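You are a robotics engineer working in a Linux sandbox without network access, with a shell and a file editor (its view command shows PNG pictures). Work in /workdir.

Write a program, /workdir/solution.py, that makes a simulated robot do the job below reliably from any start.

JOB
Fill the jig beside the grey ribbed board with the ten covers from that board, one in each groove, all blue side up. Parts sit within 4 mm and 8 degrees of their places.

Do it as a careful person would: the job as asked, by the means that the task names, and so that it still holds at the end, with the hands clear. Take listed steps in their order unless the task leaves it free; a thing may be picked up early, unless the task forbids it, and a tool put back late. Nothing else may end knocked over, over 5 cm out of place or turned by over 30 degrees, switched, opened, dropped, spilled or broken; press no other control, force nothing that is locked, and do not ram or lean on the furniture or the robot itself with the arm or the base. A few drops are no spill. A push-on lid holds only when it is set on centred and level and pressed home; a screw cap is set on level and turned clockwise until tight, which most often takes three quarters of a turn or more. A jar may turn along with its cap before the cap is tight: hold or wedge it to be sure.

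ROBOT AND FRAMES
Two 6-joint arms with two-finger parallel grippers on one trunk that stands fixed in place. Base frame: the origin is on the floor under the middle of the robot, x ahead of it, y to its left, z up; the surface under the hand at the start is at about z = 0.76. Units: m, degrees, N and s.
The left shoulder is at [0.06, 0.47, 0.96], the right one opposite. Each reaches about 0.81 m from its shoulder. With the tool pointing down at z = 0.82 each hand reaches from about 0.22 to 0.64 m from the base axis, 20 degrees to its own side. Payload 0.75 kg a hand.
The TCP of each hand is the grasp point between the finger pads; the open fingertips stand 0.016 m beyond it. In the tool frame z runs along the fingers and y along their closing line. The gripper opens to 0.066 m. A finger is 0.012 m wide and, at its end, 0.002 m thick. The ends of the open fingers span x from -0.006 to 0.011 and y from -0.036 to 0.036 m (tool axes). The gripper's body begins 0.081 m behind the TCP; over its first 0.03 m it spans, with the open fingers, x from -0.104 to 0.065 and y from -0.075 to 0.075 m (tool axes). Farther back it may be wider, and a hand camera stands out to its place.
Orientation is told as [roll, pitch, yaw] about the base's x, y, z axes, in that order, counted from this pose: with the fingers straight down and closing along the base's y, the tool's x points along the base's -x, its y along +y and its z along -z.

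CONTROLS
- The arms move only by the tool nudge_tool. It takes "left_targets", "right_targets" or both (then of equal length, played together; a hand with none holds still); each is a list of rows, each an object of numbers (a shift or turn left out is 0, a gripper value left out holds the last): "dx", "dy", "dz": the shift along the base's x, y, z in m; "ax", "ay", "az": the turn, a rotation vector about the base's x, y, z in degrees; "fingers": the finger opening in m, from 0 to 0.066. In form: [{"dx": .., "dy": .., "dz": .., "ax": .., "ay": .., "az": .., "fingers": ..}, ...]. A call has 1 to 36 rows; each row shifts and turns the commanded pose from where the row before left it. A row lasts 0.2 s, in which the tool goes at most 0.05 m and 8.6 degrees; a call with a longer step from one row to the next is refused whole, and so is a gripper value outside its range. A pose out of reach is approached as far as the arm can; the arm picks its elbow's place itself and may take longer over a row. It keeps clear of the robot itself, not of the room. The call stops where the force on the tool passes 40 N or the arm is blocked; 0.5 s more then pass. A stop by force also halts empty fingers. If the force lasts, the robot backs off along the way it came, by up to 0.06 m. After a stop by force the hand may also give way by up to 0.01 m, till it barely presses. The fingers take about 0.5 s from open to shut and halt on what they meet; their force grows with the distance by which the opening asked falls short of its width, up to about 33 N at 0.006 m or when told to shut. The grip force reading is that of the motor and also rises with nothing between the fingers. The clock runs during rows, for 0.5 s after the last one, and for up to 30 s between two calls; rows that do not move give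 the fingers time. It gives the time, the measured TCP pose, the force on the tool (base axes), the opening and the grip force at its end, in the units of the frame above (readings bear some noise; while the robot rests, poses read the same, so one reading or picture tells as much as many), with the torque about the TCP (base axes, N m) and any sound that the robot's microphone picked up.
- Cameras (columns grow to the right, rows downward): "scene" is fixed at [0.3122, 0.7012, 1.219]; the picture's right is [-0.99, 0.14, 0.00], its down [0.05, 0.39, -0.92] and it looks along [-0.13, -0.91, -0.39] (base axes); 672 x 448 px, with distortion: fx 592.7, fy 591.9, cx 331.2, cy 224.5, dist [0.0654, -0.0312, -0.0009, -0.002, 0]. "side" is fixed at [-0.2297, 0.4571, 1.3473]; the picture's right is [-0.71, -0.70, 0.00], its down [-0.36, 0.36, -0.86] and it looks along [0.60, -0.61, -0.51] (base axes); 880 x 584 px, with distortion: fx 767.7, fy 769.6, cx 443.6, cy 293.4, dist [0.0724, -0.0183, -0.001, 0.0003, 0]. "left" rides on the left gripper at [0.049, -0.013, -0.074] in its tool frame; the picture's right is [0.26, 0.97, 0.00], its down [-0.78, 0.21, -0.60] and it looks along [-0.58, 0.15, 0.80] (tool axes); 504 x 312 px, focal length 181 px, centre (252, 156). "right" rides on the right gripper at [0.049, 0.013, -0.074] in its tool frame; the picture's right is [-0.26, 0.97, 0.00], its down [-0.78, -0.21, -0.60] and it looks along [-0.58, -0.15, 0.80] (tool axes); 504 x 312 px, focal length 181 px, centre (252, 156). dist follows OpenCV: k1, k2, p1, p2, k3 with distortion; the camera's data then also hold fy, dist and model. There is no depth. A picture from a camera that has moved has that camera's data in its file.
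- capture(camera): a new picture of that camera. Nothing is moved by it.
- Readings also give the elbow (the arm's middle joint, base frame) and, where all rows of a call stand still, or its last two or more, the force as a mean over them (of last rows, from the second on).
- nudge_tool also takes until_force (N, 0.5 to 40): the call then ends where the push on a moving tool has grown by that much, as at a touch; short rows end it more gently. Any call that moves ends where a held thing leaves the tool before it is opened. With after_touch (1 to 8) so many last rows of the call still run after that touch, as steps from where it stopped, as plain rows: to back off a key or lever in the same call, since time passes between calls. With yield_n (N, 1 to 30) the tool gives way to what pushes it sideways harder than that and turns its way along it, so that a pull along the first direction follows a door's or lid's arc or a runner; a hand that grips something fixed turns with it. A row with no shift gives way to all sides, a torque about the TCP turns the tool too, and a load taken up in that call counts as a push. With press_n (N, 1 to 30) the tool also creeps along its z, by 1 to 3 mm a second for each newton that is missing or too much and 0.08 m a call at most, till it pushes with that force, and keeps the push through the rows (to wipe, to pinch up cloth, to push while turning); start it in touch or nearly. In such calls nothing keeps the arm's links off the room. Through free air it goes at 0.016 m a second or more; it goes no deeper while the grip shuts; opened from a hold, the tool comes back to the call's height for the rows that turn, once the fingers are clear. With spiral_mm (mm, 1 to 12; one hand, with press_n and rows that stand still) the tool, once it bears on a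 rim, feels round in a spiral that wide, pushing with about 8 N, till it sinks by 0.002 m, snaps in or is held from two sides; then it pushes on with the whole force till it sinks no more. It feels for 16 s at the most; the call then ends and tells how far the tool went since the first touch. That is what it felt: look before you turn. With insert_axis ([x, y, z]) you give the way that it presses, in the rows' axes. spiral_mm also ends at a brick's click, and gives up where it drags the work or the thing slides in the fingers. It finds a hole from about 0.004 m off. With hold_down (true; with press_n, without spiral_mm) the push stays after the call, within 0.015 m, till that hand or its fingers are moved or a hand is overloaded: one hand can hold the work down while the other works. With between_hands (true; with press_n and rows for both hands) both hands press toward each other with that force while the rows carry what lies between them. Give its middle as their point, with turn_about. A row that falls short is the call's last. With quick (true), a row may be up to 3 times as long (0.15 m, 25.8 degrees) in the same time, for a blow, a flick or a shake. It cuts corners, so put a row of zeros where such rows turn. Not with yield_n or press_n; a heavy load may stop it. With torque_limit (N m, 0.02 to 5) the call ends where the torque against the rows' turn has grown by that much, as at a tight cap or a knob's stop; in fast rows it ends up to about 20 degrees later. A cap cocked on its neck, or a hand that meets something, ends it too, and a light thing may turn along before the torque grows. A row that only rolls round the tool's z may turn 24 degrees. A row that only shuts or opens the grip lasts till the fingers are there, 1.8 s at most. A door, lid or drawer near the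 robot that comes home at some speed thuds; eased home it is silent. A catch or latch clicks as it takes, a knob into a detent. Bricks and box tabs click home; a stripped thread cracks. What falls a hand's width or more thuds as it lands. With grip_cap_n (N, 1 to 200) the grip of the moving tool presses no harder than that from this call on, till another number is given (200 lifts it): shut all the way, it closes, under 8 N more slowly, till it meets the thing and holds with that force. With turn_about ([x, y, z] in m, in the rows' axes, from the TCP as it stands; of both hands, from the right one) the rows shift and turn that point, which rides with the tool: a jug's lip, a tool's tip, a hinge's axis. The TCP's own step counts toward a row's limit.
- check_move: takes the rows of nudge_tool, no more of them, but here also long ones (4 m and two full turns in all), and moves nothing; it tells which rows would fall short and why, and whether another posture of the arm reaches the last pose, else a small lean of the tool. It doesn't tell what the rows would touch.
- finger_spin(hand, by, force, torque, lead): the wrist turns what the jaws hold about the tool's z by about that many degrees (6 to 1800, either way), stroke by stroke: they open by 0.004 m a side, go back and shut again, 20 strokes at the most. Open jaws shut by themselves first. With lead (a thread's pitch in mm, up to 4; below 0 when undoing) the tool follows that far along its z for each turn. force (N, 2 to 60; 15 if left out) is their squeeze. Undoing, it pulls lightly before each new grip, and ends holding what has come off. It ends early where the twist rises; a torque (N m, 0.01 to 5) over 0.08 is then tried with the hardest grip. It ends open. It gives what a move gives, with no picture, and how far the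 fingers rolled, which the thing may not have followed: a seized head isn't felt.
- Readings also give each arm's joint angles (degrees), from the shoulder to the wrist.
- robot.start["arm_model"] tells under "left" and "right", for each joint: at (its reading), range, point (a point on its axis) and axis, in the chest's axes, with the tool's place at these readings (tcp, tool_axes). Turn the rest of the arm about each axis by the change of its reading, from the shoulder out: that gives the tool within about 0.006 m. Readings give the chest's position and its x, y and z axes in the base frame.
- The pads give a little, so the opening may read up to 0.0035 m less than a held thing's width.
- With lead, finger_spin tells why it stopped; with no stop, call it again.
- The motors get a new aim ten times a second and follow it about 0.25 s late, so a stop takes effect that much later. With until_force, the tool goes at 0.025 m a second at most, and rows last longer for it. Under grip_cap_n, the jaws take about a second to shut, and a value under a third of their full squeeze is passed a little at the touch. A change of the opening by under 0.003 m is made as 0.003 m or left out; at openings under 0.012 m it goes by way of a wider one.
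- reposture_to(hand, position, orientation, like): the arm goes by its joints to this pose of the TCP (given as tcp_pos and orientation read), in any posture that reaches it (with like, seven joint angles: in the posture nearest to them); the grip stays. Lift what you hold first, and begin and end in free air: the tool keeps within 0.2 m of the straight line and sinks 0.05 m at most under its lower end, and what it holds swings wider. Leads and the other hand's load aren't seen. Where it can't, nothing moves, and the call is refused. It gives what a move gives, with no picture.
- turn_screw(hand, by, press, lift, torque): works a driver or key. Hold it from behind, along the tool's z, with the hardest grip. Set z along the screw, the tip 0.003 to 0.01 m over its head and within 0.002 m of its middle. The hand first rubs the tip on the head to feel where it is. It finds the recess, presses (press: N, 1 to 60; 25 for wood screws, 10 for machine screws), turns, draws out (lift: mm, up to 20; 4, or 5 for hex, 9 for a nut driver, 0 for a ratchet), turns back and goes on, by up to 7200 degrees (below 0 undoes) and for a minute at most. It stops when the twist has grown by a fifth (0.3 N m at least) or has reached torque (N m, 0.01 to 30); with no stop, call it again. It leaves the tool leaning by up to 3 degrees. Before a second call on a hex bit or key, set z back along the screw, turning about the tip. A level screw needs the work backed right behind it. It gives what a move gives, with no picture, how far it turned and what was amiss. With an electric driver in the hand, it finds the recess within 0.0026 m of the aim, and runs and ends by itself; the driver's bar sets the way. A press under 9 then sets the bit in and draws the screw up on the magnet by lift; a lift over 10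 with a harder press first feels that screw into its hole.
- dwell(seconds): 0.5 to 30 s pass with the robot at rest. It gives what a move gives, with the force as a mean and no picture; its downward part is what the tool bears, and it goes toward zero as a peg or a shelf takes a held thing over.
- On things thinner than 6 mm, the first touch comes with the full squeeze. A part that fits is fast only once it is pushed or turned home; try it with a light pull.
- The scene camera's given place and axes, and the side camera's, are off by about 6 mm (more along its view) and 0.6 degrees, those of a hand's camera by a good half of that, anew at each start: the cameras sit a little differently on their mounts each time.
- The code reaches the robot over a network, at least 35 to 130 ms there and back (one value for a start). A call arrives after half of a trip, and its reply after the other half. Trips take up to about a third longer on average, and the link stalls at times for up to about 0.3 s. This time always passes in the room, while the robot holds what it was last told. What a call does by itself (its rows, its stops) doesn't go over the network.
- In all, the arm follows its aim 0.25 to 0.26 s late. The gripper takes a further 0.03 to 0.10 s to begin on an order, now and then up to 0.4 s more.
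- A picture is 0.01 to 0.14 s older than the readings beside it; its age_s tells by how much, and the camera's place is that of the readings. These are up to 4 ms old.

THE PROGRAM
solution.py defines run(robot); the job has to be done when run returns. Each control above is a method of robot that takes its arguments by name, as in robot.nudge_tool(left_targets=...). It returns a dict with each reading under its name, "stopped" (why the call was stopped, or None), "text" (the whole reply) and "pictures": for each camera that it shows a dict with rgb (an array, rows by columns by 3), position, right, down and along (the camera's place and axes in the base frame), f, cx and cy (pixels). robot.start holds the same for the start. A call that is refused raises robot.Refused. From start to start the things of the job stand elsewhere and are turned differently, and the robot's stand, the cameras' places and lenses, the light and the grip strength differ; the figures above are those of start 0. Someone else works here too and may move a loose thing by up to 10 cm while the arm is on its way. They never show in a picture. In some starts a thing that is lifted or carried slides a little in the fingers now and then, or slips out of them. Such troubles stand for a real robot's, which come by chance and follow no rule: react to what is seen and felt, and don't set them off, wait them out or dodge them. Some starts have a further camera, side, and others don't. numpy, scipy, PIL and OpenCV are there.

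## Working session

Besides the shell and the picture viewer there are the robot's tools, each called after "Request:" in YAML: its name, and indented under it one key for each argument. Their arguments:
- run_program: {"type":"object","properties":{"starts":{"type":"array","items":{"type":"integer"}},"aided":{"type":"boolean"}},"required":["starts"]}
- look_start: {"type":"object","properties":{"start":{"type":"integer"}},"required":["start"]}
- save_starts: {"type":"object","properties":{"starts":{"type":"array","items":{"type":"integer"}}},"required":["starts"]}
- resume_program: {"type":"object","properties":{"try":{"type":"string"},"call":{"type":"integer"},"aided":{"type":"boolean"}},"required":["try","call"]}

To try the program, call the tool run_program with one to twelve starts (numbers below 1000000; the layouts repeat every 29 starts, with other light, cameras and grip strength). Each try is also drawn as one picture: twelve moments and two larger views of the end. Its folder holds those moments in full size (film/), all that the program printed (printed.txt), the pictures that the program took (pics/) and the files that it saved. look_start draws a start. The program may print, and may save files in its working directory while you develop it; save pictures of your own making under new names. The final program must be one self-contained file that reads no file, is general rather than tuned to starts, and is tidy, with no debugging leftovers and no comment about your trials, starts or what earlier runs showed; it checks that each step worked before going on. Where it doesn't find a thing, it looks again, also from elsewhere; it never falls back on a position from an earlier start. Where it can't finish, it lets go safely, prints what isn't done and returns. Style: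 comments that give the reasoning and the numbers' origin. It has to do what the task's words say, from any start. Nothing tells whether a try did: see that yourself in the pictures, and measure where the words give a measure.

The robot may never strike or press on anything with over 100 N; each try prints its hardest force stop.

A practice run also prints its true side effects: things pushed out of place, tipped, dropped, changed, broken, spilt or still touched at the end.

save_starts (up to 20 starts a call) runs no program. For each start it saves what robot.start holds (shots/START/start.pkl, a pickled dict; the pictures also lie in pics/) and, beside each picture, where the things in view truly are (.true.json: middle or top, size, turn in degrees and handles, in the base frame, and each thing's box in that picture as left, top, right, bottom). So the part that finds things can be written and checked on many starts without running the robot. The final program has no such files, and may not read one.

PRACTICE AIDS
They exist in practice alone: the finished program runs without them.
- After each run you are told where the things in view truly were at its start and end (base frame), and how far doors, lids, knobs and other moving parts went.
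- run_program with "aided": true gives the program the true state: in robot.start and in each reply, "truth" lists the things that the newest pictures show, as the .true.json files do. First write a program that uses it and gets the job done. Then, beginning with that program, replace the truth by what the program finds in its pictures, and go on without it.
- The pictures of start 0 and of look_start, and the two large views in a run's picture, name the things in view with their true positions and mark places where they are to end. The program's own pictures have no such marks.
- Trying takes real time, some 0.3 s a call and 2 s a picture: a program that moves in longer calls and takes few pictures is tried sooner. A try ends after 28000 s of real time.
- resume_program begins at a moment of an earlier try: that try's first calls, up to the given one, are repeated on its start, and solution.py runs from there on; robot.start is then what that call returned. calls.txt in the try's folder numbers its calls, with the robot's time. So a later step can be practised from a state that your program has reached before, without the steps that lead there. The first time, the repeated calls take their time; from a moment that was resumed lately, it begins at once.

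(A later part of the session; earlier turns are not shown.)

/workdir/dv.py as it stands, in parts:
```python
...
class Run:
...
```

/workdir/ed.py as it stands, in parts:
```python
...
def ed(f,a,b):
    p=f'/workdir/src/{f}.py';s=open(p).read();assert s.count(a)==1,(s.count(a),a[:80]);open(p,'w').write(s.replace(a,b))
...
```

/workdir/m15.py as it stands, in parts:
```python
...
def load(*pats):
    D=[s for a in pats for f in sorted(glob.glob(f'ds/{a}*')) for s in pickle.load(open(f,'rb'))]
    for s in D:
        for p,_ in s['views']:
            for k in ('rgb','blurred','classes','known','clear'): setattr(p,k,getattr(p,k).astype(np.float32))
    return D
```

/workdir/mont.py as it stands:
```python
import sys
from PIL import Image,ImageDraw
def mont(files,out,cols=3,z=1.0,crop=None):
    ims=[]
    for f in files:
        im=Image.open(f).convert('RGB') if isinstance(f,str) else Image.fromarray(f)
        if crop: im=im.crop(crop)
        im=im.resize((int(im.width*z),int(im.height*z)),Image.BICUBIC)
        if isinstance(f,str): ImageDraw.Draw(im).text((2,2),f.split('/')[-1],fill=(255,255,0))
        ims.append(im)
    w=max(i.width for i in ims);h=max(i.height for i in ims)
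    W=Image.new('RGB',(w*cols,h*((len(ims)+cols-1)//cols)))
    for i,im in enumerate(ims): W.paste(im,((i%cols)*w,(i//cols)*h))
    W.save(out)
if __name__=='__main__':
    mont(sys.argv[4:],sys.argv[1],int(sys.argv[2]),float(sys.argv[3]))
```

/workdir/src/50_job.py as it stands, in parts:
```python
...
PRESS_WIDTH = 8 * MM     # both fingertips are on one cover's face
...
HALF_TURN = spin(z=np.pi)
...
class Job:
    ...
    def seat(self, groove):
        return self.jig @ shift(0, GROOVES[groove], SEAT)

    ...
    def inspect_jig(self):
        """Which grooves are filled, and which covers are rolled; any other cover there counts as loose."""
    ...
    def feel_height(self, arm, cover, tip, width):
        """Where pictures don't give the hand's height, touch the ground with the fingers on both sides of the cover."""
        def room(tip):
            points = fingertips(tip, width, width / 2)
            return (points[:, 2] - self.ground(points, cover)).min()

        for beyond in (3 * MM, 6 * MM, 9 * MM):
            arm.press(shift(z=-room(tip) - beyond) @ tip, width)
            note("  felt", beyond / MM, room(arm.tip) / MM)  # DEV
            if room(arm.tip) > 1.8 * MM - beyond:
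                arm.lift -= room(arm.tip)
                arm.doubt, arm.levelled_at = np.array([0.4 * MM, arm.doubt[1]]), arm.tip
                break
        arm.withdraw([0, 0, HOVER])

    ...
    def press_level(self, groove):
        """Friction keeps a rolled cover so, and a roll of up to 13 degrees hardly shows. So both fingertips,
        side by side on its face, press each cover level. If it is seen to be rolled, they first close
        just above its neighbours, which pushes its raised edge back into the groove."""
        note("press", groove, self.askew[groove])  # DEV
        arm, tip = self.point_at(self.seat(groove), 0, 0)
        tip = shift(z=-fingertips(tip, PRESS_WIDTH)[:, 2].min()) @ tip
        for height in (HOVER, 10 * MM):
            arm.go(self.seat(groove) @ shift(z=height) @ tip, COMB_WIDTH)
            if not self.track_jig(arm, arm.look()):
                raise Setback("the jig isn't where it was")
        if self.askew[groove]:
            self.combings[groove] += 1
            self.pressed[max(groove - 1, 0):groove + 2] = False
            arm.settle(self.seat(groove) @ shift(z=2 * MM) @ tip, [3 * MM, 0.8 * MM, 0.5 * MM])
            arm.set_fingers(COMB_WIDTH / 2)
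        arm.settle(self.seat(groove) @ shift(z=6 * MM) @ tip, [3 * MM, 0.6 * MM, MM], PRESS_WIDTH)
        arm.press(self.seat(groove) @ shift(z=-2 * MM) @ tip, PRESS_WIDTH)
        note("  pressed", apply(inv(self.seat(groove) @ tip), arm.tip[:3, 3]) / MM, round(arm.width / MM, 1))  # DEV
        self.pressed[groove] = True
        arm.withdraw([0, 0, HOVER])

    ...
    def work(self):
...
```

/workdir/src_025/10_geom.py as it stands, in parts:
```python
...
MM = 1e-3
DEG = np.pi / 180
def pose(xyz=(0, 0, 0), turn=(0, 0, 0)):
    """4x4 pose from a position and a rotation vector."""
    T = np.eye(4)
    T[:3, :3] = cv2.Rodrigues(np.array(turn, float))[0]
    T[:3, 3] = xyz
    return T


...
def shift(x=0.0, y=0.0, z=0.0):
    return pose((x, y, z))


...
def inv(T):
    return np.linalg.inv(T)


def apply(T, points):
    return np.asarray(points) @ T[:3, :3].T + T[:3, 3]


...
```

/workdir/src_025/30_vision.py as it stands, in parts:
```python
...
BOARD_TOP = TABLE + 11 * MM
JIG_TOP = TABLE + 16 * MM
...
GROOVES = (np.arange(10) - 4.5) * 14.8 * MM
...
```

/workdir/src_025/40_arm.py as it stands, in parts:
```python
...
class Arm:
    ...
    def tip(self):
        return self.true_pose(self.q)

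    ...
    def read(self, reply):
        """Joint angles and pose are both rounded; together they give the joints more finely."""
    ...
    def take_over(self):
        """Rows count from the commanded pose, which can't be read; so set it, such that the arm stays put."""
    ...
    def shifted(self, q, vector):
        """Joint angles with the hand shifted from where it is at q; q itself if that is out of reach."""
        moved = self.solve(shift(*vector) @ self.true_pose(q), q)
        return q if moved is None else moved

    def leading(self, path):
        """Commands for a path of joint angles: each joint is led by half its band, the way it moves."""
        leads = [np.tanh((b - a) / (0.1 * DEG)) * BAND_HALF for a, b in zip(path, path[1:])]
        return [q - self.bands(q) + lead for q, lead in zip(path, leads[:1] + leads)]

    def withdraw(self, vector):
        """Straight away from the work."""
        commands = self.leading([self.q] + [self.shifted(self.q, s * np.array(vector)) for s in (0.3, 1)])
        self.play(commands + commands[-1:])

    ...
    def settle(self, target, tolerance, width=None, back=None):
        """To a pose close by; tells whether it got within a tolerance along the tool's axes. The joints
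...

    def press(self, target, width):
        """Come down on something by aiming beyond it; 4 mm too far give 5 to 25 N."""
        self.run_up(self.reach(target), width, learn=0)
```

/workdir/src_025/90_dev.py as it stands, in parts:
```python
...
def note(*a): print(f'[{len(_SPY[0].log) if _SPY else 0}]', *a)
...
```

```bash
cd /workdir; for s in 8 27 5 14; do echo == $s; grep -h "TILTS\|FILLED\|Setback\|Error" runs/026_start$s/printed.txt; done; grep -h "  pressed" runs/026_*/printed.txt | python3 -c "
import sys,re,numpy as np
A=np.array([[float(x) for x in re.findall(r'-?\d+\.?\d*',l.split('pressed')[1])] for l in sys.stdin]);print(len(A),np.percentile(A,[0,5,50,95,100],axis=0))"
```

```text
== 8
[362] FILLED True [0 0 0 0 0 0 0 0 0 0]
[409] TILTS before [0 0 0 0 0 0 0 0 8 0] askew [8]
[496] TILTS after  [0 0 0 0 0 0 0 0 0 0] askew []
[536] TILTS before [ 0  0  0 23  0  0  0  0  0  0] askew [2 3]
[631] TILTS after  [0 0 0 0 0 0 0 0 0 0] askew []
[669] TILTS before [0 0 0 0 0 0 0 0 8 0] askew [8]
[767] TILTS after  [0 0 0 0 0 0 0 0 0 0] askew []
[814] TILTS before [ 0 27  0  0  0  0  0  0  0  0] askew [1]
[916] TILTS after  [0 0 0 0 0 0 0 0 0 0] askew []
== 27
Setback: a cover may not lie level in its groove.
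[392] FILLED True [0 0 0 0 0 0 0 0 0 0]
[433] TILTS before [ 0  0  0  0  0  0  0  0 10  0] askew [8]
[529] TILTS after  [0 0 0 0 0 0 0 0 0 0] askew []
[570] TILTS before [0 0 0 0 0 0 0 0 0 0] askew []
[655] TILTS after  [0 0 0 0 0 0 0 0 0 0] askew []
[698] TILTS before [ 0  0  0  0  0 34 -1  0  0  0] askew [4 5 7]
[786] TILTS after  [0 0 0 0 0 0 0 0 0 0] askew []
[827] TILTS before [ 0  0  0  0  0  0  0  0  0 19] askew [9]
[915] TILTS after  [0 0 0 0 0 0 0 0 0 0] askew []
== 5
[409] FILLED True [0 0 0 0 0 0 0 0 0 0]
[447] TILTS before [ 0  0 22  0  0  0 27  0  0  0] askew [1 2 6]
[528] TILTS after  [0 0 0 0 0 0 0 0 0 0] askew []
[561] TILTS before [ 0  0  0  0  0  0  0  0  0 14] askew [9]
[645] TILTS after  [0 0 0 0 0 0 0 0 0 0] askew []
[683] TILTS before [0 0 0 0 0 0 0 0 0 0] askew []
[766] TILTS after  [0 0 0 0 0 0 0 0 0 0] askew []
[807] TILTS before [ 0  0  0  0  0  0  0 28  0  0] askew [4 7]
[890] TILTS after  [0 0 0 0 0 0 0 0 0 0] askew []
== 14
Setback: the fingers don't close on a cover.
Setback: the right hand has lost its cover.
Setback: a cover may not lie level in its groove.
Setback: a cover may not lie level in its groove.
Setback: the right hand has lost its cover.
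[593] FILLED True [0 0 0 0 0 0 0 0 0 0]
[632] TILTS before [26  0  0  0  0  0  0  0  0  0] askew [0]
[730] TILTS after  [25  0  0  0  0  0  0  0  0  0] askew [0]
[746] TILTS combed [0 0 0 0 0 0 0 0 0 0]
[786] TILTS before [ 0  0  0  0  0  0  0  0  0 15] askew [9]
[876] TILTS after  [0 0 0 0 0 0 0 0 0 0] askew []
[913] TILTS before [19  0  0  0  0  0  0  0  0  0] askew [0]
[1000] TILTS after  [8 0 0 0 0 0 0 0 0 0] askew [0]
[1038] TILTS before [7 0 0 0 0 0 0 0 0 0] askew [0]
[1127] TILTS after  [0 0 0 0 0 0 0 0 0 0] askew []
204 [[-4.5   -3.    -2.8    7.   ]
 [-3.485 -0.97  -1.2    7.13 ]
 [ 1.25   0.9   -0.7    8.   ]
 [ 2.885  2.285 -0.1    8.97 ]
 [ 4.     2.9    0.2    9.   ]]
```

```bash
cd /workdir && grep -h -A22 "press 0" runs/026_start14/printed.txt | grep "press\|settle" | head -40; for s in 8 27 5 14; do grep -h "  pressed" runs/026_start$s/printed.txt | sed 's/.*pressed//' | head -20 | tr '\n' ' '; echo; done
```

```text
[495] press 0 False
[500]    settle 0 [-0.7 -1.   0.5]
[501]    settle 1 [0.9 1.7 0.8]
[502]    settle 2 [ 0.6 -0.7 -0.5]
[503]    settle 3 [ 0.6 -0.5  0.6]
[504]   pressed [ 2.2  0.8 -0.4] 7.3
[505] press 1 False
[632] press 0 False
[637]    settle 0 [ 0.9 -0.1  1.1]
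[638]    settle 1 [-0.3  1.1 -0.1]
[639]    settle 2 [-0.5 -0.9 -0.4]
[640]    settle 3 [-0.4 -0.5  0.7]
[641]   pressed [ 2.2  2.2 -1.5] 7.7
[642] press 1 False
[730] press 0 True
[735]    settle 0 [-0.7 -1.4  0.6]
[736]    settle 1 [0.5 0.6 0.2]
[738]    settle 0 [ 0.3 -0.4  0.6]
[739]   pressed [ 2.8  1.4 -1.1] 7.5
[786] press 0 False
[791]    settle 0 [0.1 1.  1. ]
[792]    settle 1 [0.5 0.3 0.2]
[793]   pressed [ 2.7  2.5 -1. ] 8.2
[794] press 1 False
[913] press 0 False
[918]    settle 0 [ 0.3 -0.6 -0. ]
[919]    settle 1 [-1.  -0.3 -0.3]
[920]   pressed [ 1.9  2.4 -1.3] 8.0
[921] press 1 False
[1038] press 0 False
[1043]    settle 0 [ 0.6 -0.7  0.9]
[1044]    settle 1 [ 0.3  1.6 -0.2]
[1045]    settle 2 [-1.4 -2.1  0. ]
[1046]    settle 3 [1.1 1.5 0. ]
[1047]    settle 4 [-0.8 -1.2  0.8]
[1048]    settle 5 [-0.  -0.1 -0.4]
[1049]   pressed [ 2.2  1.5 -0.8] 8.0
 [-2.3 -0.3 -1.1] 7.8  [-0.9 -0.4 -0.8] 7.8  [-2.9 -1.1 -1. ] 7.4  [-1.2  0.1 -1.1] 9.0  [-1.6  0.  -0.9] 7.8  [-2.7  0.1 -0.9] 7.4  [-3.8  0.2 -0.8] 9.0  [-1.9 -0.6 -0.7] 7.4  [-1.6  0.  -0.6] 7.0  [-2.7 -0.2 -0.7] 8.2  [-0.  -0.7 -1. ] 8.2  [-3.4 -1.4 -1.1] 8.2  [-0.6  0.4 -1.1] 8.2  [-2.4 -0.7 -1. ] 8.2  [-2.9  0.2 -0.8] 8.2  [-4.3 -0.3 -0.8] 8.2  [-1.9  0.3 -0.7] 8.2  [-1.7  1.1 -1.1] 7.8  [-2.2  0.1 -1.1] 8.2  [-3.1  0.1 -0.7] 8.2 
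 [ 1.7  1.3 -0.2] 7.0  [ 2.3  1.1 -0.7] 7.0  [ 1.7  1.1 -0.9] 8.1  [ 1.5  1.  -0.7] 8.4  [ 1.8  1.9 -0.6] 8.8  [ 1.9  1.9 -0.6] 7.7  [ 1.6  0.5 -0.3] 7.3  [ 1.4  2.4 -0.1] 8.4  [ 2.1  0.7 -0.1] 8.6  [ 1.3  0.6 -1. ] 7.5  [ 1.1  0.4 -0.2] 8.8  [ 1.5  1.  -0.8] 7.7  [ 0.9  1.4 -0.5] 7.7  [ 2.5  1.4 -0.6] 7.3  [ 1.2  0.7 -0.5] 8.6  [ 1.9  1.1 -0.3] 9.0  [ 0.3  1.2 -0.1] 7.9  [1.9 0.3 0.2] 7.7  [ 0.1 -0.6 -0.3] 7.7  [0.1 0.7 0.1] 7.3 
 [ 2.6  1.8 -1. ] 8.0  [ 1.4  1.8 -0.8] 8.0  [ 1.6  0.6 -0.6] 8.0  [ 0.6  1.  -0.6] 8.0  [ 1.5  0.3 -0.6] 8.3  [ 0.6  1.7 -0.5] 8.3  [ 2.5  0.6 -0.6] 8.6  [ 3.   2.1 -0.2] 7.7  [ 2.1  0.9 -0.5] 9.0  [ 0.8  0.4 -0.3] 7.7  [ 1.8  0.8 -0.9] 7.4  [ 1.3  2.6 -1.3] 7.0  [ 2.6  1.6 -1.3] 8.3  [ 1.6  2.6 -1. ] 8.3  [ 1.2  1.  -0.5] 8.6  [ 1.9  1.7 -0.4] 9.0  [ 0.6  0.5 -0.7] 8.0  [ 0.8  1.4 -0.8] 8.0  [ 1.1  2.1 -0.6] 8.0  [ 1.1  1.2 -0.2] 7.7 
 [ 2.6  2.2 -0.3] 8.0  [ 2.9  0.  -0.6] 7.8  [ 2.2  0.8 -0.4] 7.3  [ 3.3  1.1 -0.6] 8.7  [ 1.9  1.3 -0.5] 7.5  [ 2.6  1.3 -0.4] 8.7  [ 0.7  0.3 -0.3] 7.5  [ 0.5  1.7 -0.4] 8.8  [ 2.9  1.8 -0.5] 7.7  [ 1.4  1.1 -0.7] 7.1  [ 2.7  1.7 -0.3] 8.2  [ 0.6  0.9 -0. ] 8.3  [ 2.2  2.2 -1.5] 7.7  [2.6 1.9 0.1] 7.5  [ 1.4  1.4 -0.7] 9.0  [ 3.2  1.7 -0.9] 7.8  [ 1.   0.8 -0.3] 7.7  [ 0.3  0.2 -0.5] 7.1  [ 1.8 -0.  -0.3] 8.3  [ 1.8  2.3 -0.6] 8.5 
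```

```bash
cd /workdir && cat resume.py x8.py; sed -n 1,12p runs/026_start14/calls.txt | cut -c1-200; cat dv.py sm.py
```

```text
def resumed(robot, name):
    """Development only: a Job for a resumed try."""
    now = robot.start
    old = _pk.load(open(f'/workdir/runs/{name}/log.pkl', 'rb'))[0]
    robot.start = old
    job = Job(robot)
    for arm in job.arms:
        arm.read(now); arm.take_over()
    return job
def _run(robot):
    name = next(n for n in NAMES if _pk.load(open(f'/workdir/runs/{n}/log.pkl', 'rb'))[0]['arm_model'] == robot.start.get('arm_model', 0) or len(NAMES) == 1)
    job = resumed(robot, name)
    st, log = _pk.load(open(f'/workdir/runs/{name}/log.pkl', 'rb'))
    for t in st['truth'] + [t for n, kw, r in log for t in r.get('truth') or []]:
        if 'number eight' in t['name']: job.jig = pose((*t['centre'][:2], JIG_TOP), (0, 0, t['yaw'] * DEG))
        if t['name'] == 'ribbed board' and t['centre'][1] < .3: job.board = pose((*t['centre'][:2], BOARD_TOP), (0, 0, t['yaw'] * DEG))
    step = job.step
    def until():
        if job.stock_taken and not job.askew.any() and job.missing() == 0 and all(job.on_board(c.pose) for c in job.loose): return True
        return step() or len(_SPY[0].log) > MOST
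    job.step = until
    job.work()
1 1.0 s reposture_to
2 1.9 s reposture_to
3 4.9 s nudge_tool
4 9.7 s nudge_tool
5 9.8 s capture
6 13.8 s nudge_tool
7 19.2 s nudge_tool
8 19.3 s capture
9 26.3 s nudge_tool
10 26.4 s capture
11 30.0 s nudge_tool
12 31.4 s nudge_tool
"""offline helpers on top of the current sources"""
import pickle,sys
for _f in ('10_geom','30_vision','40_arm','50_job'): exec(open(f'/workdir/src/{_f}.py').read())
from mont import mont
np.set_printoptions(precision=2,suppress=True,linewidth=200)
QUIET=[True]
def note(*a):
    if not QUIET[0]: print(*a)
def trace(p): pass
class Run:
    def __init__(s,name):
        s.st,s.log=pickle.load(open(f'/workdir/runs/{name}/log.pkl','rb'))
        s.caps=[i for i,(n,kw,r) in enumerate(s.log) if n=='capture']
        s.gain={k:white_balance(s.st['pictures'][k]['rgb']) for k in ('left','right')}
    def width(s,i,side):
        for n,kw,r in s.log[i::-1]:
            if side+'_width' in r: return r[side+'_width']
        return s.st[side+'_width']
    def pic(s,k):
        i=s.caps[k-1];n,kw,r=s.log[i];side=kw['camera'];c=dict(r['pictures'][side]);c['rgb']=cv2.imdecode(c['rgb'],1);z=r['state']
        p=Picture(c,z['tip'],z['mount'],s.gain[side],s.width(i,side),z['doubt']);p.truth=r.get('truth');p.side=side;p.raw=c['rgb'];return p
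def draw(pic,os,z=3,crop=None):
    im=cv2.resize(getattr(pic,'raw',pic.rgb.astype(np.uint8)),None,fx=z,fy=z,interpolation=cv2.INTER_CUBIC)
    for o in os:
        for p in o['u']: cv2.circle(im,tuple(((p+.5)*z).clip(-1e4,1e4).astype(int).tolist()),1,(255,0,255),-1)
        for p,r in zip(o['tgt'],o['r']): cv2.circle(im,tuple(((p+.5)*z).astype(int).tolist()),1,(255,255,0) if abs(r)<.7 else (255,0,0),-1)
    if crop: im=im[crop[1]*z:crop[3]*z,crop[0]*z:crop[2]*z]
    return im
def cls(p):
    c=p.classes;return (c[...,:1]*128+c[...,1:2]*[-128,30,-128]+c[...,2:3]*[-128,-60,127]+c[...,3:]*[127,0,-128]).astype(np.uint8)
U=np.repeat([MM,DEG],3)
"""sm.py RUN.. : short account of runs; the last true state of the jig (aided)"""
from dv import *
import glob,re
names=sorted(n.split('/')[1] for a in sys.argv[1:] for n in glob.glob(f'runs/{a}*'))
for name in names:
    txt=[l for l in open(f'runs/{name}/printed.txt').read().splitlines() if l.strip()]
    R=Run(name);jig=None;cov=None
    for n,kw,r in R.log:
        tr=r.get('truth') or []
        for t in tr:
            if 'number eight' in t['name']: jig=pose(t['centre'],(0,0,t['yaw']*DEG));cov=[t for t in tr if 'moulded' in t['name']]
    ok=None
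    if cov:
        P=[(*(apply(inv(jig),t['centre'])/MM),t['tilt']) for t in cov];P=np.array([p for p in P if abs(p[0])<40 and abs(p[1])<90]).reshape(-1,4)
        ok=(len(P),'max x',np.abs(P[:,0]).max(initial=0).round(1),'z',P[:,2].max(initial=0).round(1),'tilt',P[:,3].max(initial=0))
    print('==',name,len(R.log),'calls',len(R.caps),'pics',*(ok or []))
    at=''
    for l in txt:
        m=re.match(r'\[(\d+)\]',l)
        if m: at=m[1]
        if not m or 'straighten' in l or 'inject' in l: print('  ',at,l[:150])
```

```bash
cd /workdir && python3 - <<'E'
from ed import *
s=open('src/40_arm.py').read()
i=s.index('    def press(self, target, width):')
s=s[:i]+'''    def press(self, height):
        """Come straight down on something by aiming for a height beyond it; 4 mm too far give 5 to 25 N."""
        self.move_by([0, 0, height - self.tip[2, 3]])
'''
s=s.replace('''    def withdraw(self, vector):
        """Straight away from the work."""
        commands = self.leading([self.q] + [self.shifted(self.q, s * np.array(vector)) for s in (0.3, 1)])''','''    def move_by(self, vector):
        """Straight toward the work or away from it, which a run-up is not."""
        commands = self.leading([self.q] + [self.shifted(self.q, s * np.array(vector)) for s in (0.3, 0.7, 1)])''')
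open('src/40_arm.py','w').write(s)
s=open('src/50_job.py').read().replace('.withdraw(','.move_by(');open('src/50_job.py','w').write(s)
ed('50_job','arm.press(self.seat(groove) @ shift(z=-2 * MM) @ tip, PRESS_WIDTH)','arm.press((self.seat(groove) @ tip)[2, 3] - 2 * MM)')
ed('50_job','''        for beyond in (3 * MM, 6 * MM, 9 * MM):
            arm.press(shift(z=-room(tip) - beyond) @ tip, width)
''','''        arm.settle(shift(z=12 * MM) @ tip, [3 * MM, 1.5 * MM, 3 * MM], width)
        for beyond in (3 * MM, 6 * MM, 9 * MM):
            arm.press(tip[2, 3] - room(tip) - beyond)
''')
E
cat > xr.py <<'E'

def resumed_job(robot):
    """Development only: a Job for a resumed try, with board and jig where they truly were at its start."""
    now = robot.start
    st, log = _pk.load(open(f'/workdir/runs/{NAME}/log.pkl', 'rb'))
    robot.start = st
    job = Job(robot)
    for arm in job.arms:
        arm.read(now); arm.take_over()
    for t in [t for n, kw, r in log[::-1] for t in r.get('truth') or []] + st.get('truth', []):
        if 'number eight' in t['name']: job.jig = pose((*t['centre'][:2], JIG_TOP), (0, 0, t['yaw'] * DEG))
        if t['name'] == 'ribbed board' and t['centre'][1] < .3: job.board = pose((*t['centre'][:2], BOARD_TOP), (0, 0, t['yaw'] * DEG))
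    return job
def tilts(job):
    for n, kw, r in job.robot.log[::-1]:
        tr = r.get('truth') or []
        J = [t for t in tr if 'number eight' in t['name']]
        if J:
            jig = pose(J[0]['centre'], (0, 0, J[0]['yaw'] * DEG))
            if jig[:3, 0] @ job.jig[:3, 0] < 0: jig = jig @ HALF_TURN
            out = np.full(10, -1.)
            for t in tr:
                p = apply(inv(jig), t['centre'])
                if 'moulded' in t['name'] and abs(p[0]) < .02 and abs(p[1]) < .08: out[np.abs(GROOVES - p[1]).argmin()] = t['tilt']
            return out.astype(int)
def _run(robot):
    resumed_job(robot).work()
E
cat > x13.py <<'E'
NAME = '026_start14'
def _run(robot):
    job = resumed_job(robot)
    job.inspect_jig(); note('TILTS before', tilts(job), 'askew', np.flatnonzero(job.askew))
    job.askew[:] = False
    for k in range(2):
        for g in range(10): job.press_level(g)
        job.inspect_jig(); note('TILTS after ', tilts(job), 'askew', np.flatnonzero(job.askew))
E
python3 build.py xr.py x13.py
```

```text
1693 lines
```

Request:
resume_program:
  try: "026_start14"
  call: 632
  aided: true

```text
start 14: the program ran to its end; ended at 2004 s after 182 calls; force stops 0; side effects: none; picture: runs/027_start14/film.png
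truly, at the start (base frame, m): grooved jig number eight middle [0.318, -0.134, 0.768], turned 106.0 degrees; moulded cover middle [0.265, 0.142, 0.773], turned -89.0 degrees; moulded cover middle [0.261, 0.067, 0.773], turned -88.0 degrees; moulded cover middle [0.304, 0.14, 0.773], turned -95.0 degrees; moulded cover middle [0.3, 0.064, 0.773], turned -92.0 degrees; moulded cover middle [0.343, 0.141, 0.773], turned -91.0 degrees; moulded cover middle [0.339, 0.061, 0.773], turned -88.0 degrees; moulded cover middle [0.382, 0.139, 0.773], turned -94.0 degrees; moulded cover middle [0.378, 0.06, 0.773], turned -86.0 degrees; moulded cover middle [0.421, 0.134, 0.773], turned -99.0 degrees; moulded cover middle [0.417, 0.057, 0.773], turned -98.0 degrees; ribbed board middle [0.341, 0.101, 0.765], turned -93.0 degrees; hand roller middle [0.51, 0.063, 0.772], turned -90.0 degrees; plastic cover middle [0.498, 0.28, 0.776], turned -90.0 degrees; plastic cover middle [0.513, 0.281, 0.776], turned -90.0 degrees; plastic cover middle [0.528, 0.281, 0.776], turned -90.0 degrees
truly, at the end (base frame, m): grooved jig number eight middle [0.318, -0.134, 0.768], turned 106.0 degrees; moulded cover middle [0.298, -0.142, 0.776], turned -74.0 degrees; moulded cover middle [0.254, -0.151, 0.776], turned -74.0 degrees; moulded cover middle [0.312, -0.137, 0.776], turned -74.0 degrees; moulded cover middle [0.382, -0.115, 0.776], turned 106.0 degrees; moulded cover middle [0.326, -0.133, 0.776], turned -74.0 degrees; moulded cover middle [0.34, -0.129, 0.776], turned -74.0 degrees; moulded cover middle [0.368, -0.118, 0.776], turned -74.0 degrees; moulded cover middle [0.268, -0.146, 0.776], turned -74.0 degrees; moulded cover middle [0.354, -0.125, 0.776], turned -74.0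 degrees; moulded cover middle [0.283, -0.144, 0.776], turned -74.0 degrees; ribbed board middle [0.341, 0.1, 0.765], turned -93.0 degrees; roller wheel middle [0.51, 0.0, 0.775], turned to 0.4 degrees (shut 0.0, open 360.0); plastic cover middle [0.499, 0.444, 0.776], turned -94.0 degrees; plastic cover middle [0.513, 0.442, 0.776], turned -94.0 degrees; plastic cover middle [0.498, 0.28, 0.776], turned -90.0 degrees
truly, parts that move: roller wheel turns from 0 (shut) to 360 (open) degrees: 0.4 at the start, 0.4 to 0.4 on the way, 0.4 at the end; press lever turns from 0 (shut) to 80 (open) degrees: -0 at the start, -0 to -0 on the way, -0 at the end; clear key slides from 0 (shut) to 2 (open) mm: -0 at the start, -0 to -0 on the way, -0 at the end; plus-one key slides from 0 (shut) to 2 (open) mm: -0 at the start, -0 to -0 on the way, -0 at the end; press ram slides from 0 (shut) to 28 (open) mm: 0 at the start, 0 to 0 on the way, 0 at the end
```

```bash
cd /workdir; grep -h "TILTS\|Setback\|Error" runs/027_start14/printed.txt;  grep -h "  pressed" runs/027_start14/printed.txt | sed 's/.*pressed//' | tr '\n' ' '; python3 - <<'E'
from dv import *
R=Run('027_start14')
L=[int(l[1:l.index(']')]) for l in open('runs/027_start14/printed.txt') if '  pressed' in l]
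print()
print([ (np.array(R.log[i-1][2]['right_wrist_force'])-R.log[i-2][2]['right_wrist_force']).round(0).tolist() for i in L])
E
```

```text
[9] TILTS before [ 0  0  0  0  0  0  0  0  0 26] askew [9]
[98] TILTS after  [0 0 0 0 0 0 0 0 0 0] askew []
[182] TILTS after  [0 0 0 0 0 0 0 0 0 0] askew []
 [-0.9 -0.  -0.4] 7.7  [ 0.4 -0.5 -0.4] 7.5  [ 1.  -0.8  0.1] 8.8  [-0.7 -0.4 -0.3] 7.8  [-0.  -0.3 -0.3] 7.7  [-2.1 -1.1 -0.4] 7.1  [-1.  -0.3 -0.5] 8.3  [-2.4 -0.6 -0.6] 8.7  [ 1.   0.6 -0.2] 7.1  [0.3 0.6 0.3] 8.3  [ 0.6  0.6 -0.9] 7.5  [-0.3 -0.4 -0.9] 7.0  [-0.8 -1.3 -0.5] 8.0  [-1.1 -0.3 -0.6] 8.0  [ 1.  -0.4 -0.2] 8.0  [ 0.6  0.6 -0.2] 7.8  [-0.1 -0.2 -0.2] 7.8  [-0.9 -0.2 -0.2] 7.7  [-0.2  0.5 -0.1] 7.5  [ 0.  -1.6  0.1] 8.7 
[[-4.0, -4.0, 8.0], [2.0, 2.0, 7.0], [-1.0, -2.0, 6.0], [-1.0, -2.0, 6.0], [-2.0, -3.0, 9.0], [2.0, 0.0, 7.0], [-1.0, -1.0, 10.0], [2.0, 2.0, 9.0], [-2.0, -3.0, 6.0], [-3.0, -6.0, 9.0], [0.0, -1.0, 8.0], [-3.0, -6.0, 7.0], [2.0, 0.0, 11.0], [-2.0, -2.0, 10.0], [-3.0, -2.0, 10.0], [-3.0, -4.0, 9.0], [0.0, -2.0, 9.0], [-1.0, -2.0, 10.0], [-4.0, -5.0, 9.0], [1.0, -0.0, 7.0]]
```

```bash
cd /workdir && grep -v "^$" runs/025_start16/printed.txt | grep -n "Setback\|choose\|stock\|filled\|fill \|put \|turn over\|shut\|felt\|straighten\|on jig" | cut -c1-190
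```

```text
26:[10]  stock 10 0 []
27:[10] choose left True [323.4 154.  776. ] 94 lean 0 effort 19
40:[17]   shut 0.012 [-1.2  0.7  0.7]
43:[19] fill left 9 1
44:Setback: the left hand has lost its cover.
60:[33]  filled [0 0 0 0 0 0 0 0 0 0] askew [] rolls [0. 0. 0. 0. 0. 0. 0. 0. 0. 0.]
77:[37]  stock 10 0 [(True, array([321.,   0., 765.]))]
78:[37] choose right True [321.    0.2 765. ] 47 lean 0 effort 7
86:[41]   felt 3.0 -0.9180773174715107
99:[48]   shut 0.012 [ 0.1  0.1 -0.7]
102:[50] fill right 0 1
122:[59] choose left True [362.1 154.8 776. ] 88 lean 0 effort 20
131:[64]   shut 0.0032 [-0.5 -0.2 -0.1]
148:[73]   shut 0.0 [-0.6 -0.8  1.5]
149:Setback: the fingers don't close on a cover.
167:[88]  filled [1 0 0 0 0 0 0 0 0 0] askew [] rolls [-0.3  0.   0.   0.   0.   0.   0.   0.   0.   0. ]
184:[92]  stock 9 1 []
185:[92] choose left True [400.7 156.2 775.9] 91 lean 0 effort 21
196:[98]   shut 0.0036 [ 1.4  0.1 -0.4]
205:[104]   shut 0.012 [-0.1  0.6  1.3]
208:[106] fill left 9 1
234:[118] choose right True [321.9  76.1 775.9] -86 lean 15 effort 24
245:[125]   shut 0.012 [ 0.9 -0.7 -0.1]
248:[127] fill right 1 1
270:[137] choose left True [395.9  72.1 775.9] 94 lean 10 effort 32
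279:[143]   shut 0.012 [0.  0.1 0. ]
282:[145] fill left 8 1
293:Setback: the left hand has lost its cover.
315:[164]  filled [0 1 0 0 0 0 0 0 0 1] askew [] rolls [ 0.   1.2  0.   0.   0.   0.   0.   0.   0.  -0.7]
330:[168]  stock 8 2 [(True, array([345., -57., 781.])), (True, array([ 358., -185.,  781.]))]
331:[168] choose right True [ 358.  -184.5  781.1] -173 lean 0 effort -495
336:[172]     on jig (array([ -2. , -82.3,   7. ]), 180)
340:[174]   shut 0.012 [ 0.4 -0.6  1. ]
343:[176] put right [280. -90. 760.]
344:Setback: the right hand has lost its cover.
367:[190]  filled [0 1 0 0 0 0 0 0 0 1] askew [] rolls [ 0.  -2.6  0.   0.   0.   0.   0.   0.   0.  -1.5]
382:[194]  stock 7 2 [(True, array([347., -56., 781.]))]
383:[194] choose right True [346.9 -56.  781.2] 166 lean 0 effort -493
388:[198]     on jig (array([-2.1, 48.1,  7. ]), 160)
396:[202]   shut 0.0 [-0.3  0.2  1.8]
399:Setback: the jig isn't where it was.
419:[217]  filled [0 1 0 0 0 0 0 0 0 0] askew [] rolls [ 0.  -1.7  0.   0.   0.   0.   0.   0.   0.   0. ]
442:[224]  stock 9 1 [(True, array([349.,  -5., 775.])), (False, array([353., -56., 776.])), (True, array([ 260., -114.,  765.]))]
443:[224] choose left False [352.6 -56.  776. ] 177 lean 10 effort -370
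448:[228]     on jig (array([ 6., 46.,  0.]), 172)
452:[230]   shut 0.0036 [-0.2  0.5 -4.2]
457:[234]     on jig []
458:Setback: a cover isn't where it was.
479:[248]  filled [0 1 0 0 0 0 0 0 1 0] askew [] rolls [ 0.   2.   0.   0.   0.   0.   0.   0.  -2.7  0. ]
502:[254]  stock 8 2 [(True, array([351., -14., 774.])), (True, array([ 262., -114.,  765.]))]
503:[254] choose right True [ 262.1 -113.6  765.2] -47 lean 0 effort 4
509:[257]   felt 3.0 0.6386812578393908
516:[262]   shut 0.012 [-0.   0.2 -0. ]
519:[264] fill right 0 1
549:Setback: a cover may not lie level in its groove.
569:[287]  filled [1 0 0 0 0 0 0 0 1 0] askew [] rolls [-0.1  0.   0.   0.   0.   0.   0.   0.  -1.8  0. ]
584:[290]  stock 8 2 [(True, array([350., -14., 774.])), (False, array([ 353., -101.,  776.]))]
585:[290] choose right False [ 352.9 -101.   776. ] -158 lean 0 effort -356
590:[294]     on jig (array([ 2.2, 11.8,  0. ]), -158)
594:[296]   shut 0.012 [-0.3 -1.   0.4]
597:[298] put right [280. -90. 760.]
624:[311]  filled [1 0 0 0 0 0 0 0 1 0] askew [] rolls [ 0.4  0.   0.   0.   0.   0.   0.   0.  -1.9  0. ]
649:[317]  stock 8 2 [(True, array([351., -14., 774.])), (False, array([272., -89., 760.]))]
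650:[317] choose right True [351.5 -14.4 774.3] -63 lean 0 effort 18
665:[323]   shut 0.0044 [ 0.3  0.7 -2.6]
674:[329]   shut 0.012 [-1.4  0.   1.6]
677:[331] put right [280.   0. 760.]
683:[334] put right [430. -90. 760.]
712:[348]  filled [1 0 0 0 0 0 0 0 1 0] askew [] rolls [ 0.4  0.   0.   0.   0.   0.   0.   0.  -2.1  0. ]
738:[354]  stock 8 2 [(True, array([422., -86., 765.])), (False, array([272., -89., 760.]))]
739:[354] choose right True [421.8 -85.8 765.2] -91 lean 0 effort 7
749:[360]   felt 3.0 -0.2235284866631826
758:[366]   shut 0.0112 [ 0.9  0.6 -0.2]
761:[368] fill right 1 1
762:Setback: the right hand has lost its cover.
```

```bash
cd /workdir && cat tr.py th.py pv.py m4.py
```

```text
"""tr.py RUN: true cover poses in the jig frame whenever they change (aided runs)"""
from dv import *
R=Run(sys.argv[1]);last={};jig=None
for i,(n,kw,r) in enumerate(R.log):
    for t in r.get('truth') or []:
        if 'jig number eight' in t['name'] or (jig is None and 'jig' in t['name']): jig=pose(t['centre'],(0,0,t['yaw']*DEG))
    for t in r.get('truth') or []:
        if 'moulded' in t['name'] and jig is not None:
            x,y,z=apply(inv(jig),t['centre'])/MM
            if abs(x)<40 and abs(y)<90 and z<10.5:
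                g=int(np.abs(GROOVES/MM-y).argmin());v=(round(float(x),1),round(float(y-GROOVES[g]/MM),1),round(float(z),1),t['yaw'],t['tilt'])
                if last.get(g)!=v: print(i+1,n,'groove',g,v);last[g]=v
"""th.py RUN a b: the held cover's truth next to the readings"""
from dv import *
R=Run(sys.argv[1]);last=dict(R.st)
for i,(n,kw,r) in enumerate(R.log):
    last.update({k:v for k,v in r.items() if k.startswith(('left_','right_'))})
    if not int(sys.argv[2])<=i+1<=int(sys.argv[3]): continue
    side='left' if 'left_targets' in kw or 'left' in (kw.get('hand'),kw.get('camera')) else 'right'
    tcp=np.array(last[side+'_tcp_pos']);C=[t for t in r.get('truth') or [] if 'moulded' in t['name']]
    t=min(C,key=lambda t:np.linalg.norm(t['centre']-tcp),default=None)
    rows=kw.get(side+'_targets',[])
    print(i+1,n[:7],side[0],len(rows),rows[0].get('fingers','') if rows else '',r.get('t'),tcp*1e3,last[side+'_orientation'],last[side+'_width'],last[side+'_gripper_force'],t and (np.array(t['centre'])*1e3-tcp*1e3,t['yaw'],t['tilt']),(r.get('stopped') or '')[:60])
"""pv.py RUN n1 n2 ... : montage of the program's pictures (1-based)."""
import sys,pickle,cv2,numpy as np
from mont import mont
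run=sys.argv[1]; st,log=pickle.load(open(f'runs/{run}/log.pkl','rb'))
P=[cv2.imdecode(r['pictures'][kw['camera']]['rgb'],1) for n,kw,r in log if n=='capture']
z=float(sys.argv[2]); ims=[]
for a in sys.argv[3:]:
    im=P[int(a)-1].copy(); cv2.putText(im,a,(3,14),0,.5,(255,255,0),1); ims.append(im)
mont(ims,'v/pv.png',cols=min(len(ims),max(1,int(1600/(504*z)))),z=z)
"""where slipped covers came to rest (aided runs)"""
from dv import *
from k1 import upd
import glob
for d in sorted(sum([glob.glob(f'runs/{a}*') for a in sys.argv[1:]],[])):
    try: st,log=pickle.load(open(d+'/log.pkl','rb'))
    except Exception: continue
    tr={}
    for t in st.get('truth') or []: upd(tr,t)
    for i,(n,kw,r) in enumerate(log):
        for t in r.get('truth') or []: upd(tr,t)
        if n=='nudge_tool' and ('left the tool' in (r['stopped'] or '') or r.get('injected')):
            s='left' if 'left_targets' in kw else 'right';tcp=np.array(r[s+'_tcp_pos'])
            prev=[t['centre'] for t in log[i-1][2].get('truth') or [] if 'moulded' in t['name']]
            j=min(i+2,len(log)-1)
            new=[t for t in log[j][2].get('truth') or [] if 'moulded' in t['name'] and min([np.linalg.norm(np.array(t['centre'])-p) for p in prev],default=1)>.004]
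            def say(t):
                for k,h in (('jig',JIG_HALF),('board',BOARD_HALF)):
                    if k in tr and within(tr[k],h+.02,t['centre']): return (k,apply(inv(tr[k]),t['centre']).round(3)*1e3,round((t['yaw']-heading(tr[k])/DEG+90)%180-90),t['tilt'])
                return ('mat',t['centre'],t['tilt'])
            print(d[5:],i+1,'level' if abs(r[s+'_orientation'][0])>45 else 'down',round(tcp[2]-.776,3),*[say(t) for t in new[:3]])
```

```bash
cd /workdir && python3 th.py 025_start16 15 21 | cut -c1-220; python3 th.py 025_start16 59 75 | cut -c1-220; python3 th.py 025_start16 93 106 | cut -c1-220;  grep -v "^$" runs/025_start16/printed.txt | sed -n '122,149p' | cut -c1-200
```

```text
15 nudge_t l 13 0.024 42.2 [324.  166.5 789.9] [0.8, 0.4, 93.5] 0.024 0.0 (array([ -2. , -13.5, -16.9]), -89.0, 0) 
16 nudge_t l 13 0.024 45.7 [323.2 167.  788.2] [1.1, 0.1, 93.4] 0.024 0.0 (array([ -1.2, -14. , -15.2]), -89.0, 0) 
17 nudge_t l 3 0.0 47.1 [323.  166.8 788.2] [1.2, 0.1, 93.4] 0.012 33.4 (array([ -1. , -13.8, -14.2]), -89.0, 0) 
18 nudge_t l 4  48.5 [320.9 168.9 812.2] [1.4, 0.0, 93.3] 0.012 32.8 (array([ -0.9, -13.9, -14.2]), -89.0, 0) 
19 capture l 0  None [320.9 168.9 812.2] [1.4, 0.0, 93.3] 0.012 32.8 (array([ -0.9, -13.9, -14.2]), -89.0, 0) 
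20 nudge_t l 36  56.6 [320.4   5.4 828.3] [-2.3, -1.2, -112.4] 0.0036 32.9 (array([  4.6,  10.6, -12.3]), 65.0, 92) 
21 dwell r 0  57.7 [ 307.2 -381.5 1036.7] [-0.4, -3.2, -0.2] 0.066 0.1 (array([  17.8,  397.5, -220.7]), 65.0, 92) 
59 capture r 0  None [ 344.3 -171.4  820. ] [1.2, -1.3, -173.1] 0.016 0.1 (array([ 11.7,   3.4, -44. ]), -175.0, 0) 
60 nudge_t r 30  164.0 [ 310.9 -379.6 1034.3] [-0.9, -0.1, 0.3] 0.016 0.1 (array([  45.1,  211.6, -258.3]), -175.0, 0) 
61 nudge_t l 34 0.024 171.5 [363.6 165.  814.5] [0.0, -0.6, 87.5] 0.024 0.1 (array([ -2.6, -14. , -41.5]), -95.0, 0) 
62 capture l 0  None [363.6 165.  814.5] [0.0, -0.6, 87.5] 0.024 0.1 (array([ -2.6, -14. , -41.5]), -95.0, 0) 
63 nudge_t l 12 0.024 175.1 [363.5 163.5 789.7] [0.2, -0.6, 87.5] 0.024 0.1 (array([ -2.5, -12.5, -16.7]), -95.0, 0) 
64 nudge_t l 3 0.0 176.5 [363.6 163.8 789.9] [0.2, -0.7, 87.4] 0.0032 33.0 (array([ -1.6, -11.8,  -1.9]), -94.0, 98) 
65 nudge_t l 3 0.024 177.9 [363.3 163.5 789.8] [0.2, -0.6, 87.4] 0.0244 0.1 (array([ -5.3, -11.5, -16.8]), -101.0, 180) 
66 nudge_t l 4  179.3 [361.6 165.5 812.7] [0.5, -0.8, 87.4] 0.0244 0.1 (array([ -3.6, -13.5, -39.7]), -101.0, 180) 
67 nudge_t l 15 0.024 183.0 [363.3 164.  814.9] [0.1, -0.5, 87.6] 0.0244 0.1 (array([ -5.3, -12. , -41.9]), -101.0, 180) 
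68 capture l 0  None [363.3 164.  814.9] [0.1, -0.5, 87.6] 0.0244 0.1 (array([ -5.3, -12. , -41.9]), -101.0, 180) 
69 nudge_t l 16 0.024 187.2 [400.  164.8 819.2] [0.5, -0.9, 91.1] 0.0244 0.0 (array([  0. , -13.8, -46.2]), -91.0, 0) 
70 capture l 0  None [400.  164.8 819.2] [0.5, -0.9, 91.1] 0.0244 0.0 (array([  0. , -13.8, -46.2]), -91.0, 0) 
71 nudge_t l 13 0.024 190.8 [402.1 161.3 792.2] [0.0, -0.8, 91.2] 0.0244 0.1 (array([ -2.1, -10.3, -19.2]), -91.0, 0) 
72 nudge_t l 13 0.024 194.0 [402.6 161.3 793.5] [0.0, -0.8, 91.3] 0.0244 0.1 (array([ -2.6, -10.3, -20.5]), -91.0, 0) 
73 nudge_t l 3 0.0 195.4 [402.7 161.6 793.2] [0.0, -0.9, 91.2] 0.0 23.7 (array([ -2.7, -10.6, -20.2]), -91.0, 0) 
74 nudge_t l 3 0.024 196.9 [402.4 161.5 793.1] [-0.1, -1.0, 91.2] 0.024 0.0 (array([ -2.4, -10.5, -20.1]), -91.0, 0) 
75 nudge_t l 4  198.3 [400.7 162.6 815. ] [0.3, -1.3, 91.2] 0.024 0.1 (array([ -0.7, -11.6, -42. ]), -91.0, 0) 
93 nudge_t l 36 0.024 254.2 [400.9 167.6 815.2] [-0.1, -0.6, 91.4] 0.024 0.0 (array([ -0.9, -16.6, -42.2]), -91.0, 0) 
94 nudge_t l 2  255.2 [400.  169.1 814.8] [0.1, -1.1, 91.4] 0.024 0.1 (array([  0. , -18.1, -41.8]), -91.0, 0) 
95 capture l 0  None [400.  169.1 814.8] [0.1, -1.1, 91.4] 0.024 0.1 (array([  0. , -18.1, -41.8]), -91.0, 0) 
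96 nudge_t l 13 0.024 258.9 [402.3 161.7 789. ] [-0.3, -0.4, 91.5] 0.024 0.0 (array([ -2.3, -10.7, -16. ]), -91.0, 0) 
97 nudge_t l 13 0.024 262.1 [401.  162.1 790.1] [-0.3, -0.4, 91.2] 0.024 0.1 (array([ -1. , -11.1, -17.1]), -91.0, 0) 
98 nudge_t l 3 0.0 263.5 [401.2 162.3 790.1] [-0.4, -0.5, 91.1] 0.0036 33.1 (array([ -0.2, -11.3,  -7.1]), -91.0, 90) 
99 nudge_t l 3 0.024 264.9 [400.8 161.9 790.1] [-0.2, -0.4, 91.1] 0.024 0.0 (array([ -5.8,  -9.9, -16.1]), -92.0, 8) 
100 nudge_t l 4  266.4 [398.6 163.6 811.3] [0.1, -0.6, 91.1] 0.024 0.1 (array([ -3.6, -11.6, -38.3]), -92.0, 0) 
101 nudge_t l 15 0.024 270.0 [401.3 163.6 815.3] [-0.1, -0.6, 91.4] 0.024 0.1 (array([ -6.3, -11.6, -42.3]), -92.0, 0) 
102 capture l 0  None [401.3 163.6 815.3] [-0.1, -0.6, 91.4] 0.024 0.1 (array([ -6.3, -11.6, -42.3]), -92.0, 0) 
103 nudge_t l 12 0.024 273.5 [395.8 164.1 788.6] [-0.3, -0.7, 90.9] 0.024 0.0 (array([ -0.8, -12.1, -15.6]), -92.0, 0) 
104 nudge_t l 3 0.0 274.9 [395.4 163.7 788.6] [-0.1, -0.6, 90.9] 0.012 33.1 (array([ -0.4, -12.7, -14.6]), -92.0, 2) 
105 nudge_t l 4  276.3 [394.5 164.3 810.9] [0.3, -0.9, 90.9] 0.012 32.5 (array([ -0.5, -12.3, -14.9]), -92.0, 1) 
106 capture l 0  None [394.5 164.3 810.9] [0.3, -0.9, 90.9] 0.012 32.5 (array([ -0.5, -12.3, -14.9]), -92.0, 1) 
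[59] choose left True [362.1 154.8 776. ] 88 lean 0 effort 20
[61]      band left [-0.   2.2 -3.6  1.6  0.1 -3.3] [-0.4 10.2  4.4 -0.7  0.1  0.8]
[62]   picture 16 left
[62]    level 272 0.94 turn [-0.1 -0. ] rise -0.2 tilt [-0.8 -0.1] lift -0.3 doubt [0.4 0.3]
[62]   board [401.1 114.  771. ] -90.5
[62]     cover True [362.8 151.5 776. ] 87 54 0.93
[62]   away [ 0.3  1.7 -0.3  0.2 -0.3  0.1]
[63]      band left [ 0.4  0.7 -1.2 -2.   1.9  1.8] [-0.4 11.8  1.8  0.4  0.1 -1.5]
[63]    settle 0 [-0.2 -0.1  0. ]
[64]   shut 0.0032 [-0.5 -0.2 -0.1]
[67]      band left [ 0.3 -1.   1.6 -2.1 -1.   2.8] [-0.2 12.   1.4 -0.4  0.9 -0.8]
[68]   picture 17 left
[68]    level 215 0.75 turn [-0.1 -0. ] rise 0.1 tilt [-0.9 -0.1] lift -0.2 doubt [0.3 0.2]
[68]   board [401.2 114.1 771. ] -90.5
[68]     cover True [400.1 153.1 780.8] 91 43 0.98
[68]   away [-36.7  -1.   -4.7  -0.5  -0.2  -3.5]
[69]      band left [-0.5  1.6 -2.   1.5  1.8 -1.3] [-0.  11.3  2.5 -1.8  0.2  1.2]
[70]   picture 18 left
[70]    level 254 0.96 turn [-0.  0.] rise -0.1 tilt [-0.9 -0.1] lift -0.3 doubt [0.2 0.3]
[70]   board [400.7 112.4 771. ] -90.5
[70]     cover True [402.1 149.2 780.9] 91 43 0.74
[70]   away [-2.   3.7 -0.6  0.1  0.5 -0.2]
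[71]      band left [-0.7  0.7  1.7  0.5 -3.5 -1.2] [-0.4 12.5  1.1 -0.8  1.4  0.3]
[71]    settle 0 [-0.3 -0.2  1.3]
[72]      band left [-1.   0.5 -0.8  0.5 -0.2 -1. ] [-0.6 12.8  1.8 -0.6  0.  -0.2]
[72]    settle 1 [-0.2 -0.8  0. ]
[73]   shut 0.0 [-0.6 -0.8  1.5]
Setback: the fingers don't close on a cover.
```

```bash
cd /workdir && cat > tj.py <<'E'
"""tj.py RUN [a b]: every change in the true covers near the jig (jig frame: x y z yaw tilt)"""
from dv import *
R=Run(sys.argv[1]);a,b=map(int,sys.argv[2:4] or (0,9999));jig=None;last=None
for i,(n,kw,r) in enumerate([(0,0,R.st)]+R.log):
    tr=r.get('truth') or []
    J=[t for t in tr if 'number eight' in t['name']]
    if not J: continue
    jig=pose((*J[0]['centre'][:2],JIG_TOP),(0,0,J[0]['yaw']*DEG))
    C=sorted([(*np.round(apply(inv(jig),t['centre'])/MM).astype(int).tolist(),int((t['yaw']-J[0]['yaw']+90)%180-90),int(t['tilt'])) for t in tr if 'moulded' in t['name']],key=lambda c:c[1])
    C=[c for c in C if abs(c[0])<70 and abs(c[1])<120 and c[2]<12]
    if C!=last and a<=i<=b and (len(sys.argv)>4 or n=='capture'): print(i,n[:3] if n else '',J[0]['centre'][:2],J[0]['yaw'],*[str(c).replace(' ','') for c in C]);last=C
E
python3 tj.py 025_start16
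```

```text
5 cap [0.351, -0.101] -175.0
29 cap [0.351, -0.101] -175.0 (19,-107,-14,40,0)
50 cap [0.351, -0.101] -175.0 (20,-106,5,40,1)
53 cap [0.351, -0.101] -175.0
56 cap [0.351, -0.101] -175.0 (1,67,4,0,1)
59 cap [0.351, -0.101] -175.0 (1,67,0,0,0)
115 cap [0.351, -0.101] -175.0 (0,-67,2,0,1) (1,67,0,0,0)
118 cap [0.351, -0.101] -175.0 (0,-66,0,0,0) (1,67,0,0,0)
134 cap [0.351, -0.101] -175.0 (0,-66,0,0,0) (-1,52,3,0,2) (1,67,0,0,0)
137 cap [0.351, -0.101] -175.0 (0,-66,0,0,0) (-1,52,0,0,0) (4,82,2,-1,0)
160 cap [0.351, -0.101] -175.0 (0,-66,0,0,0) (1,-48,3,-20,8) (-1,52,0,0,0) (4,82,2,-1,0)
176 cap [0.351, -0.101] -175.0 (0,-66,0,0,0) (1,-48,3,-20,8) (-1,52,0,0,0)
206 cap [0.351, -0.101] -175.0 (-7,-101,-5,-67,17) (-6,-46,2,-9,166) (0,52,0,0,0)
234 cap [0.348, -0.111] 179.0 (1,-109,-14,-62,0) (-1,-51,0,0,0) (1,52,0,0,0)
269 cap [0.348, -0.111] 179.0 (1,-109,-14,-62,0) (-1,-51,0,0,0) (1,52,0,0,0) (0,69,4,0,8)
273 cap [0.348, -0.111] 179.0 (1,-109,-14,-62,0) (-1,-51,0,0,0) (1,52,0,0,0) (0,67,3,0,7)
276 cap [0.348, -0.111] 179.0 (1,-109,-14,-62,0) (-1,-51,0,0,0) (-2,-11,3,22,180) (0,67,0,1,0)
298 cap [0.348, -0.111] 179.0 (1,-109,-14,-62,0) (-1,-51,0,0,0) (0,67,0,1,0)
```

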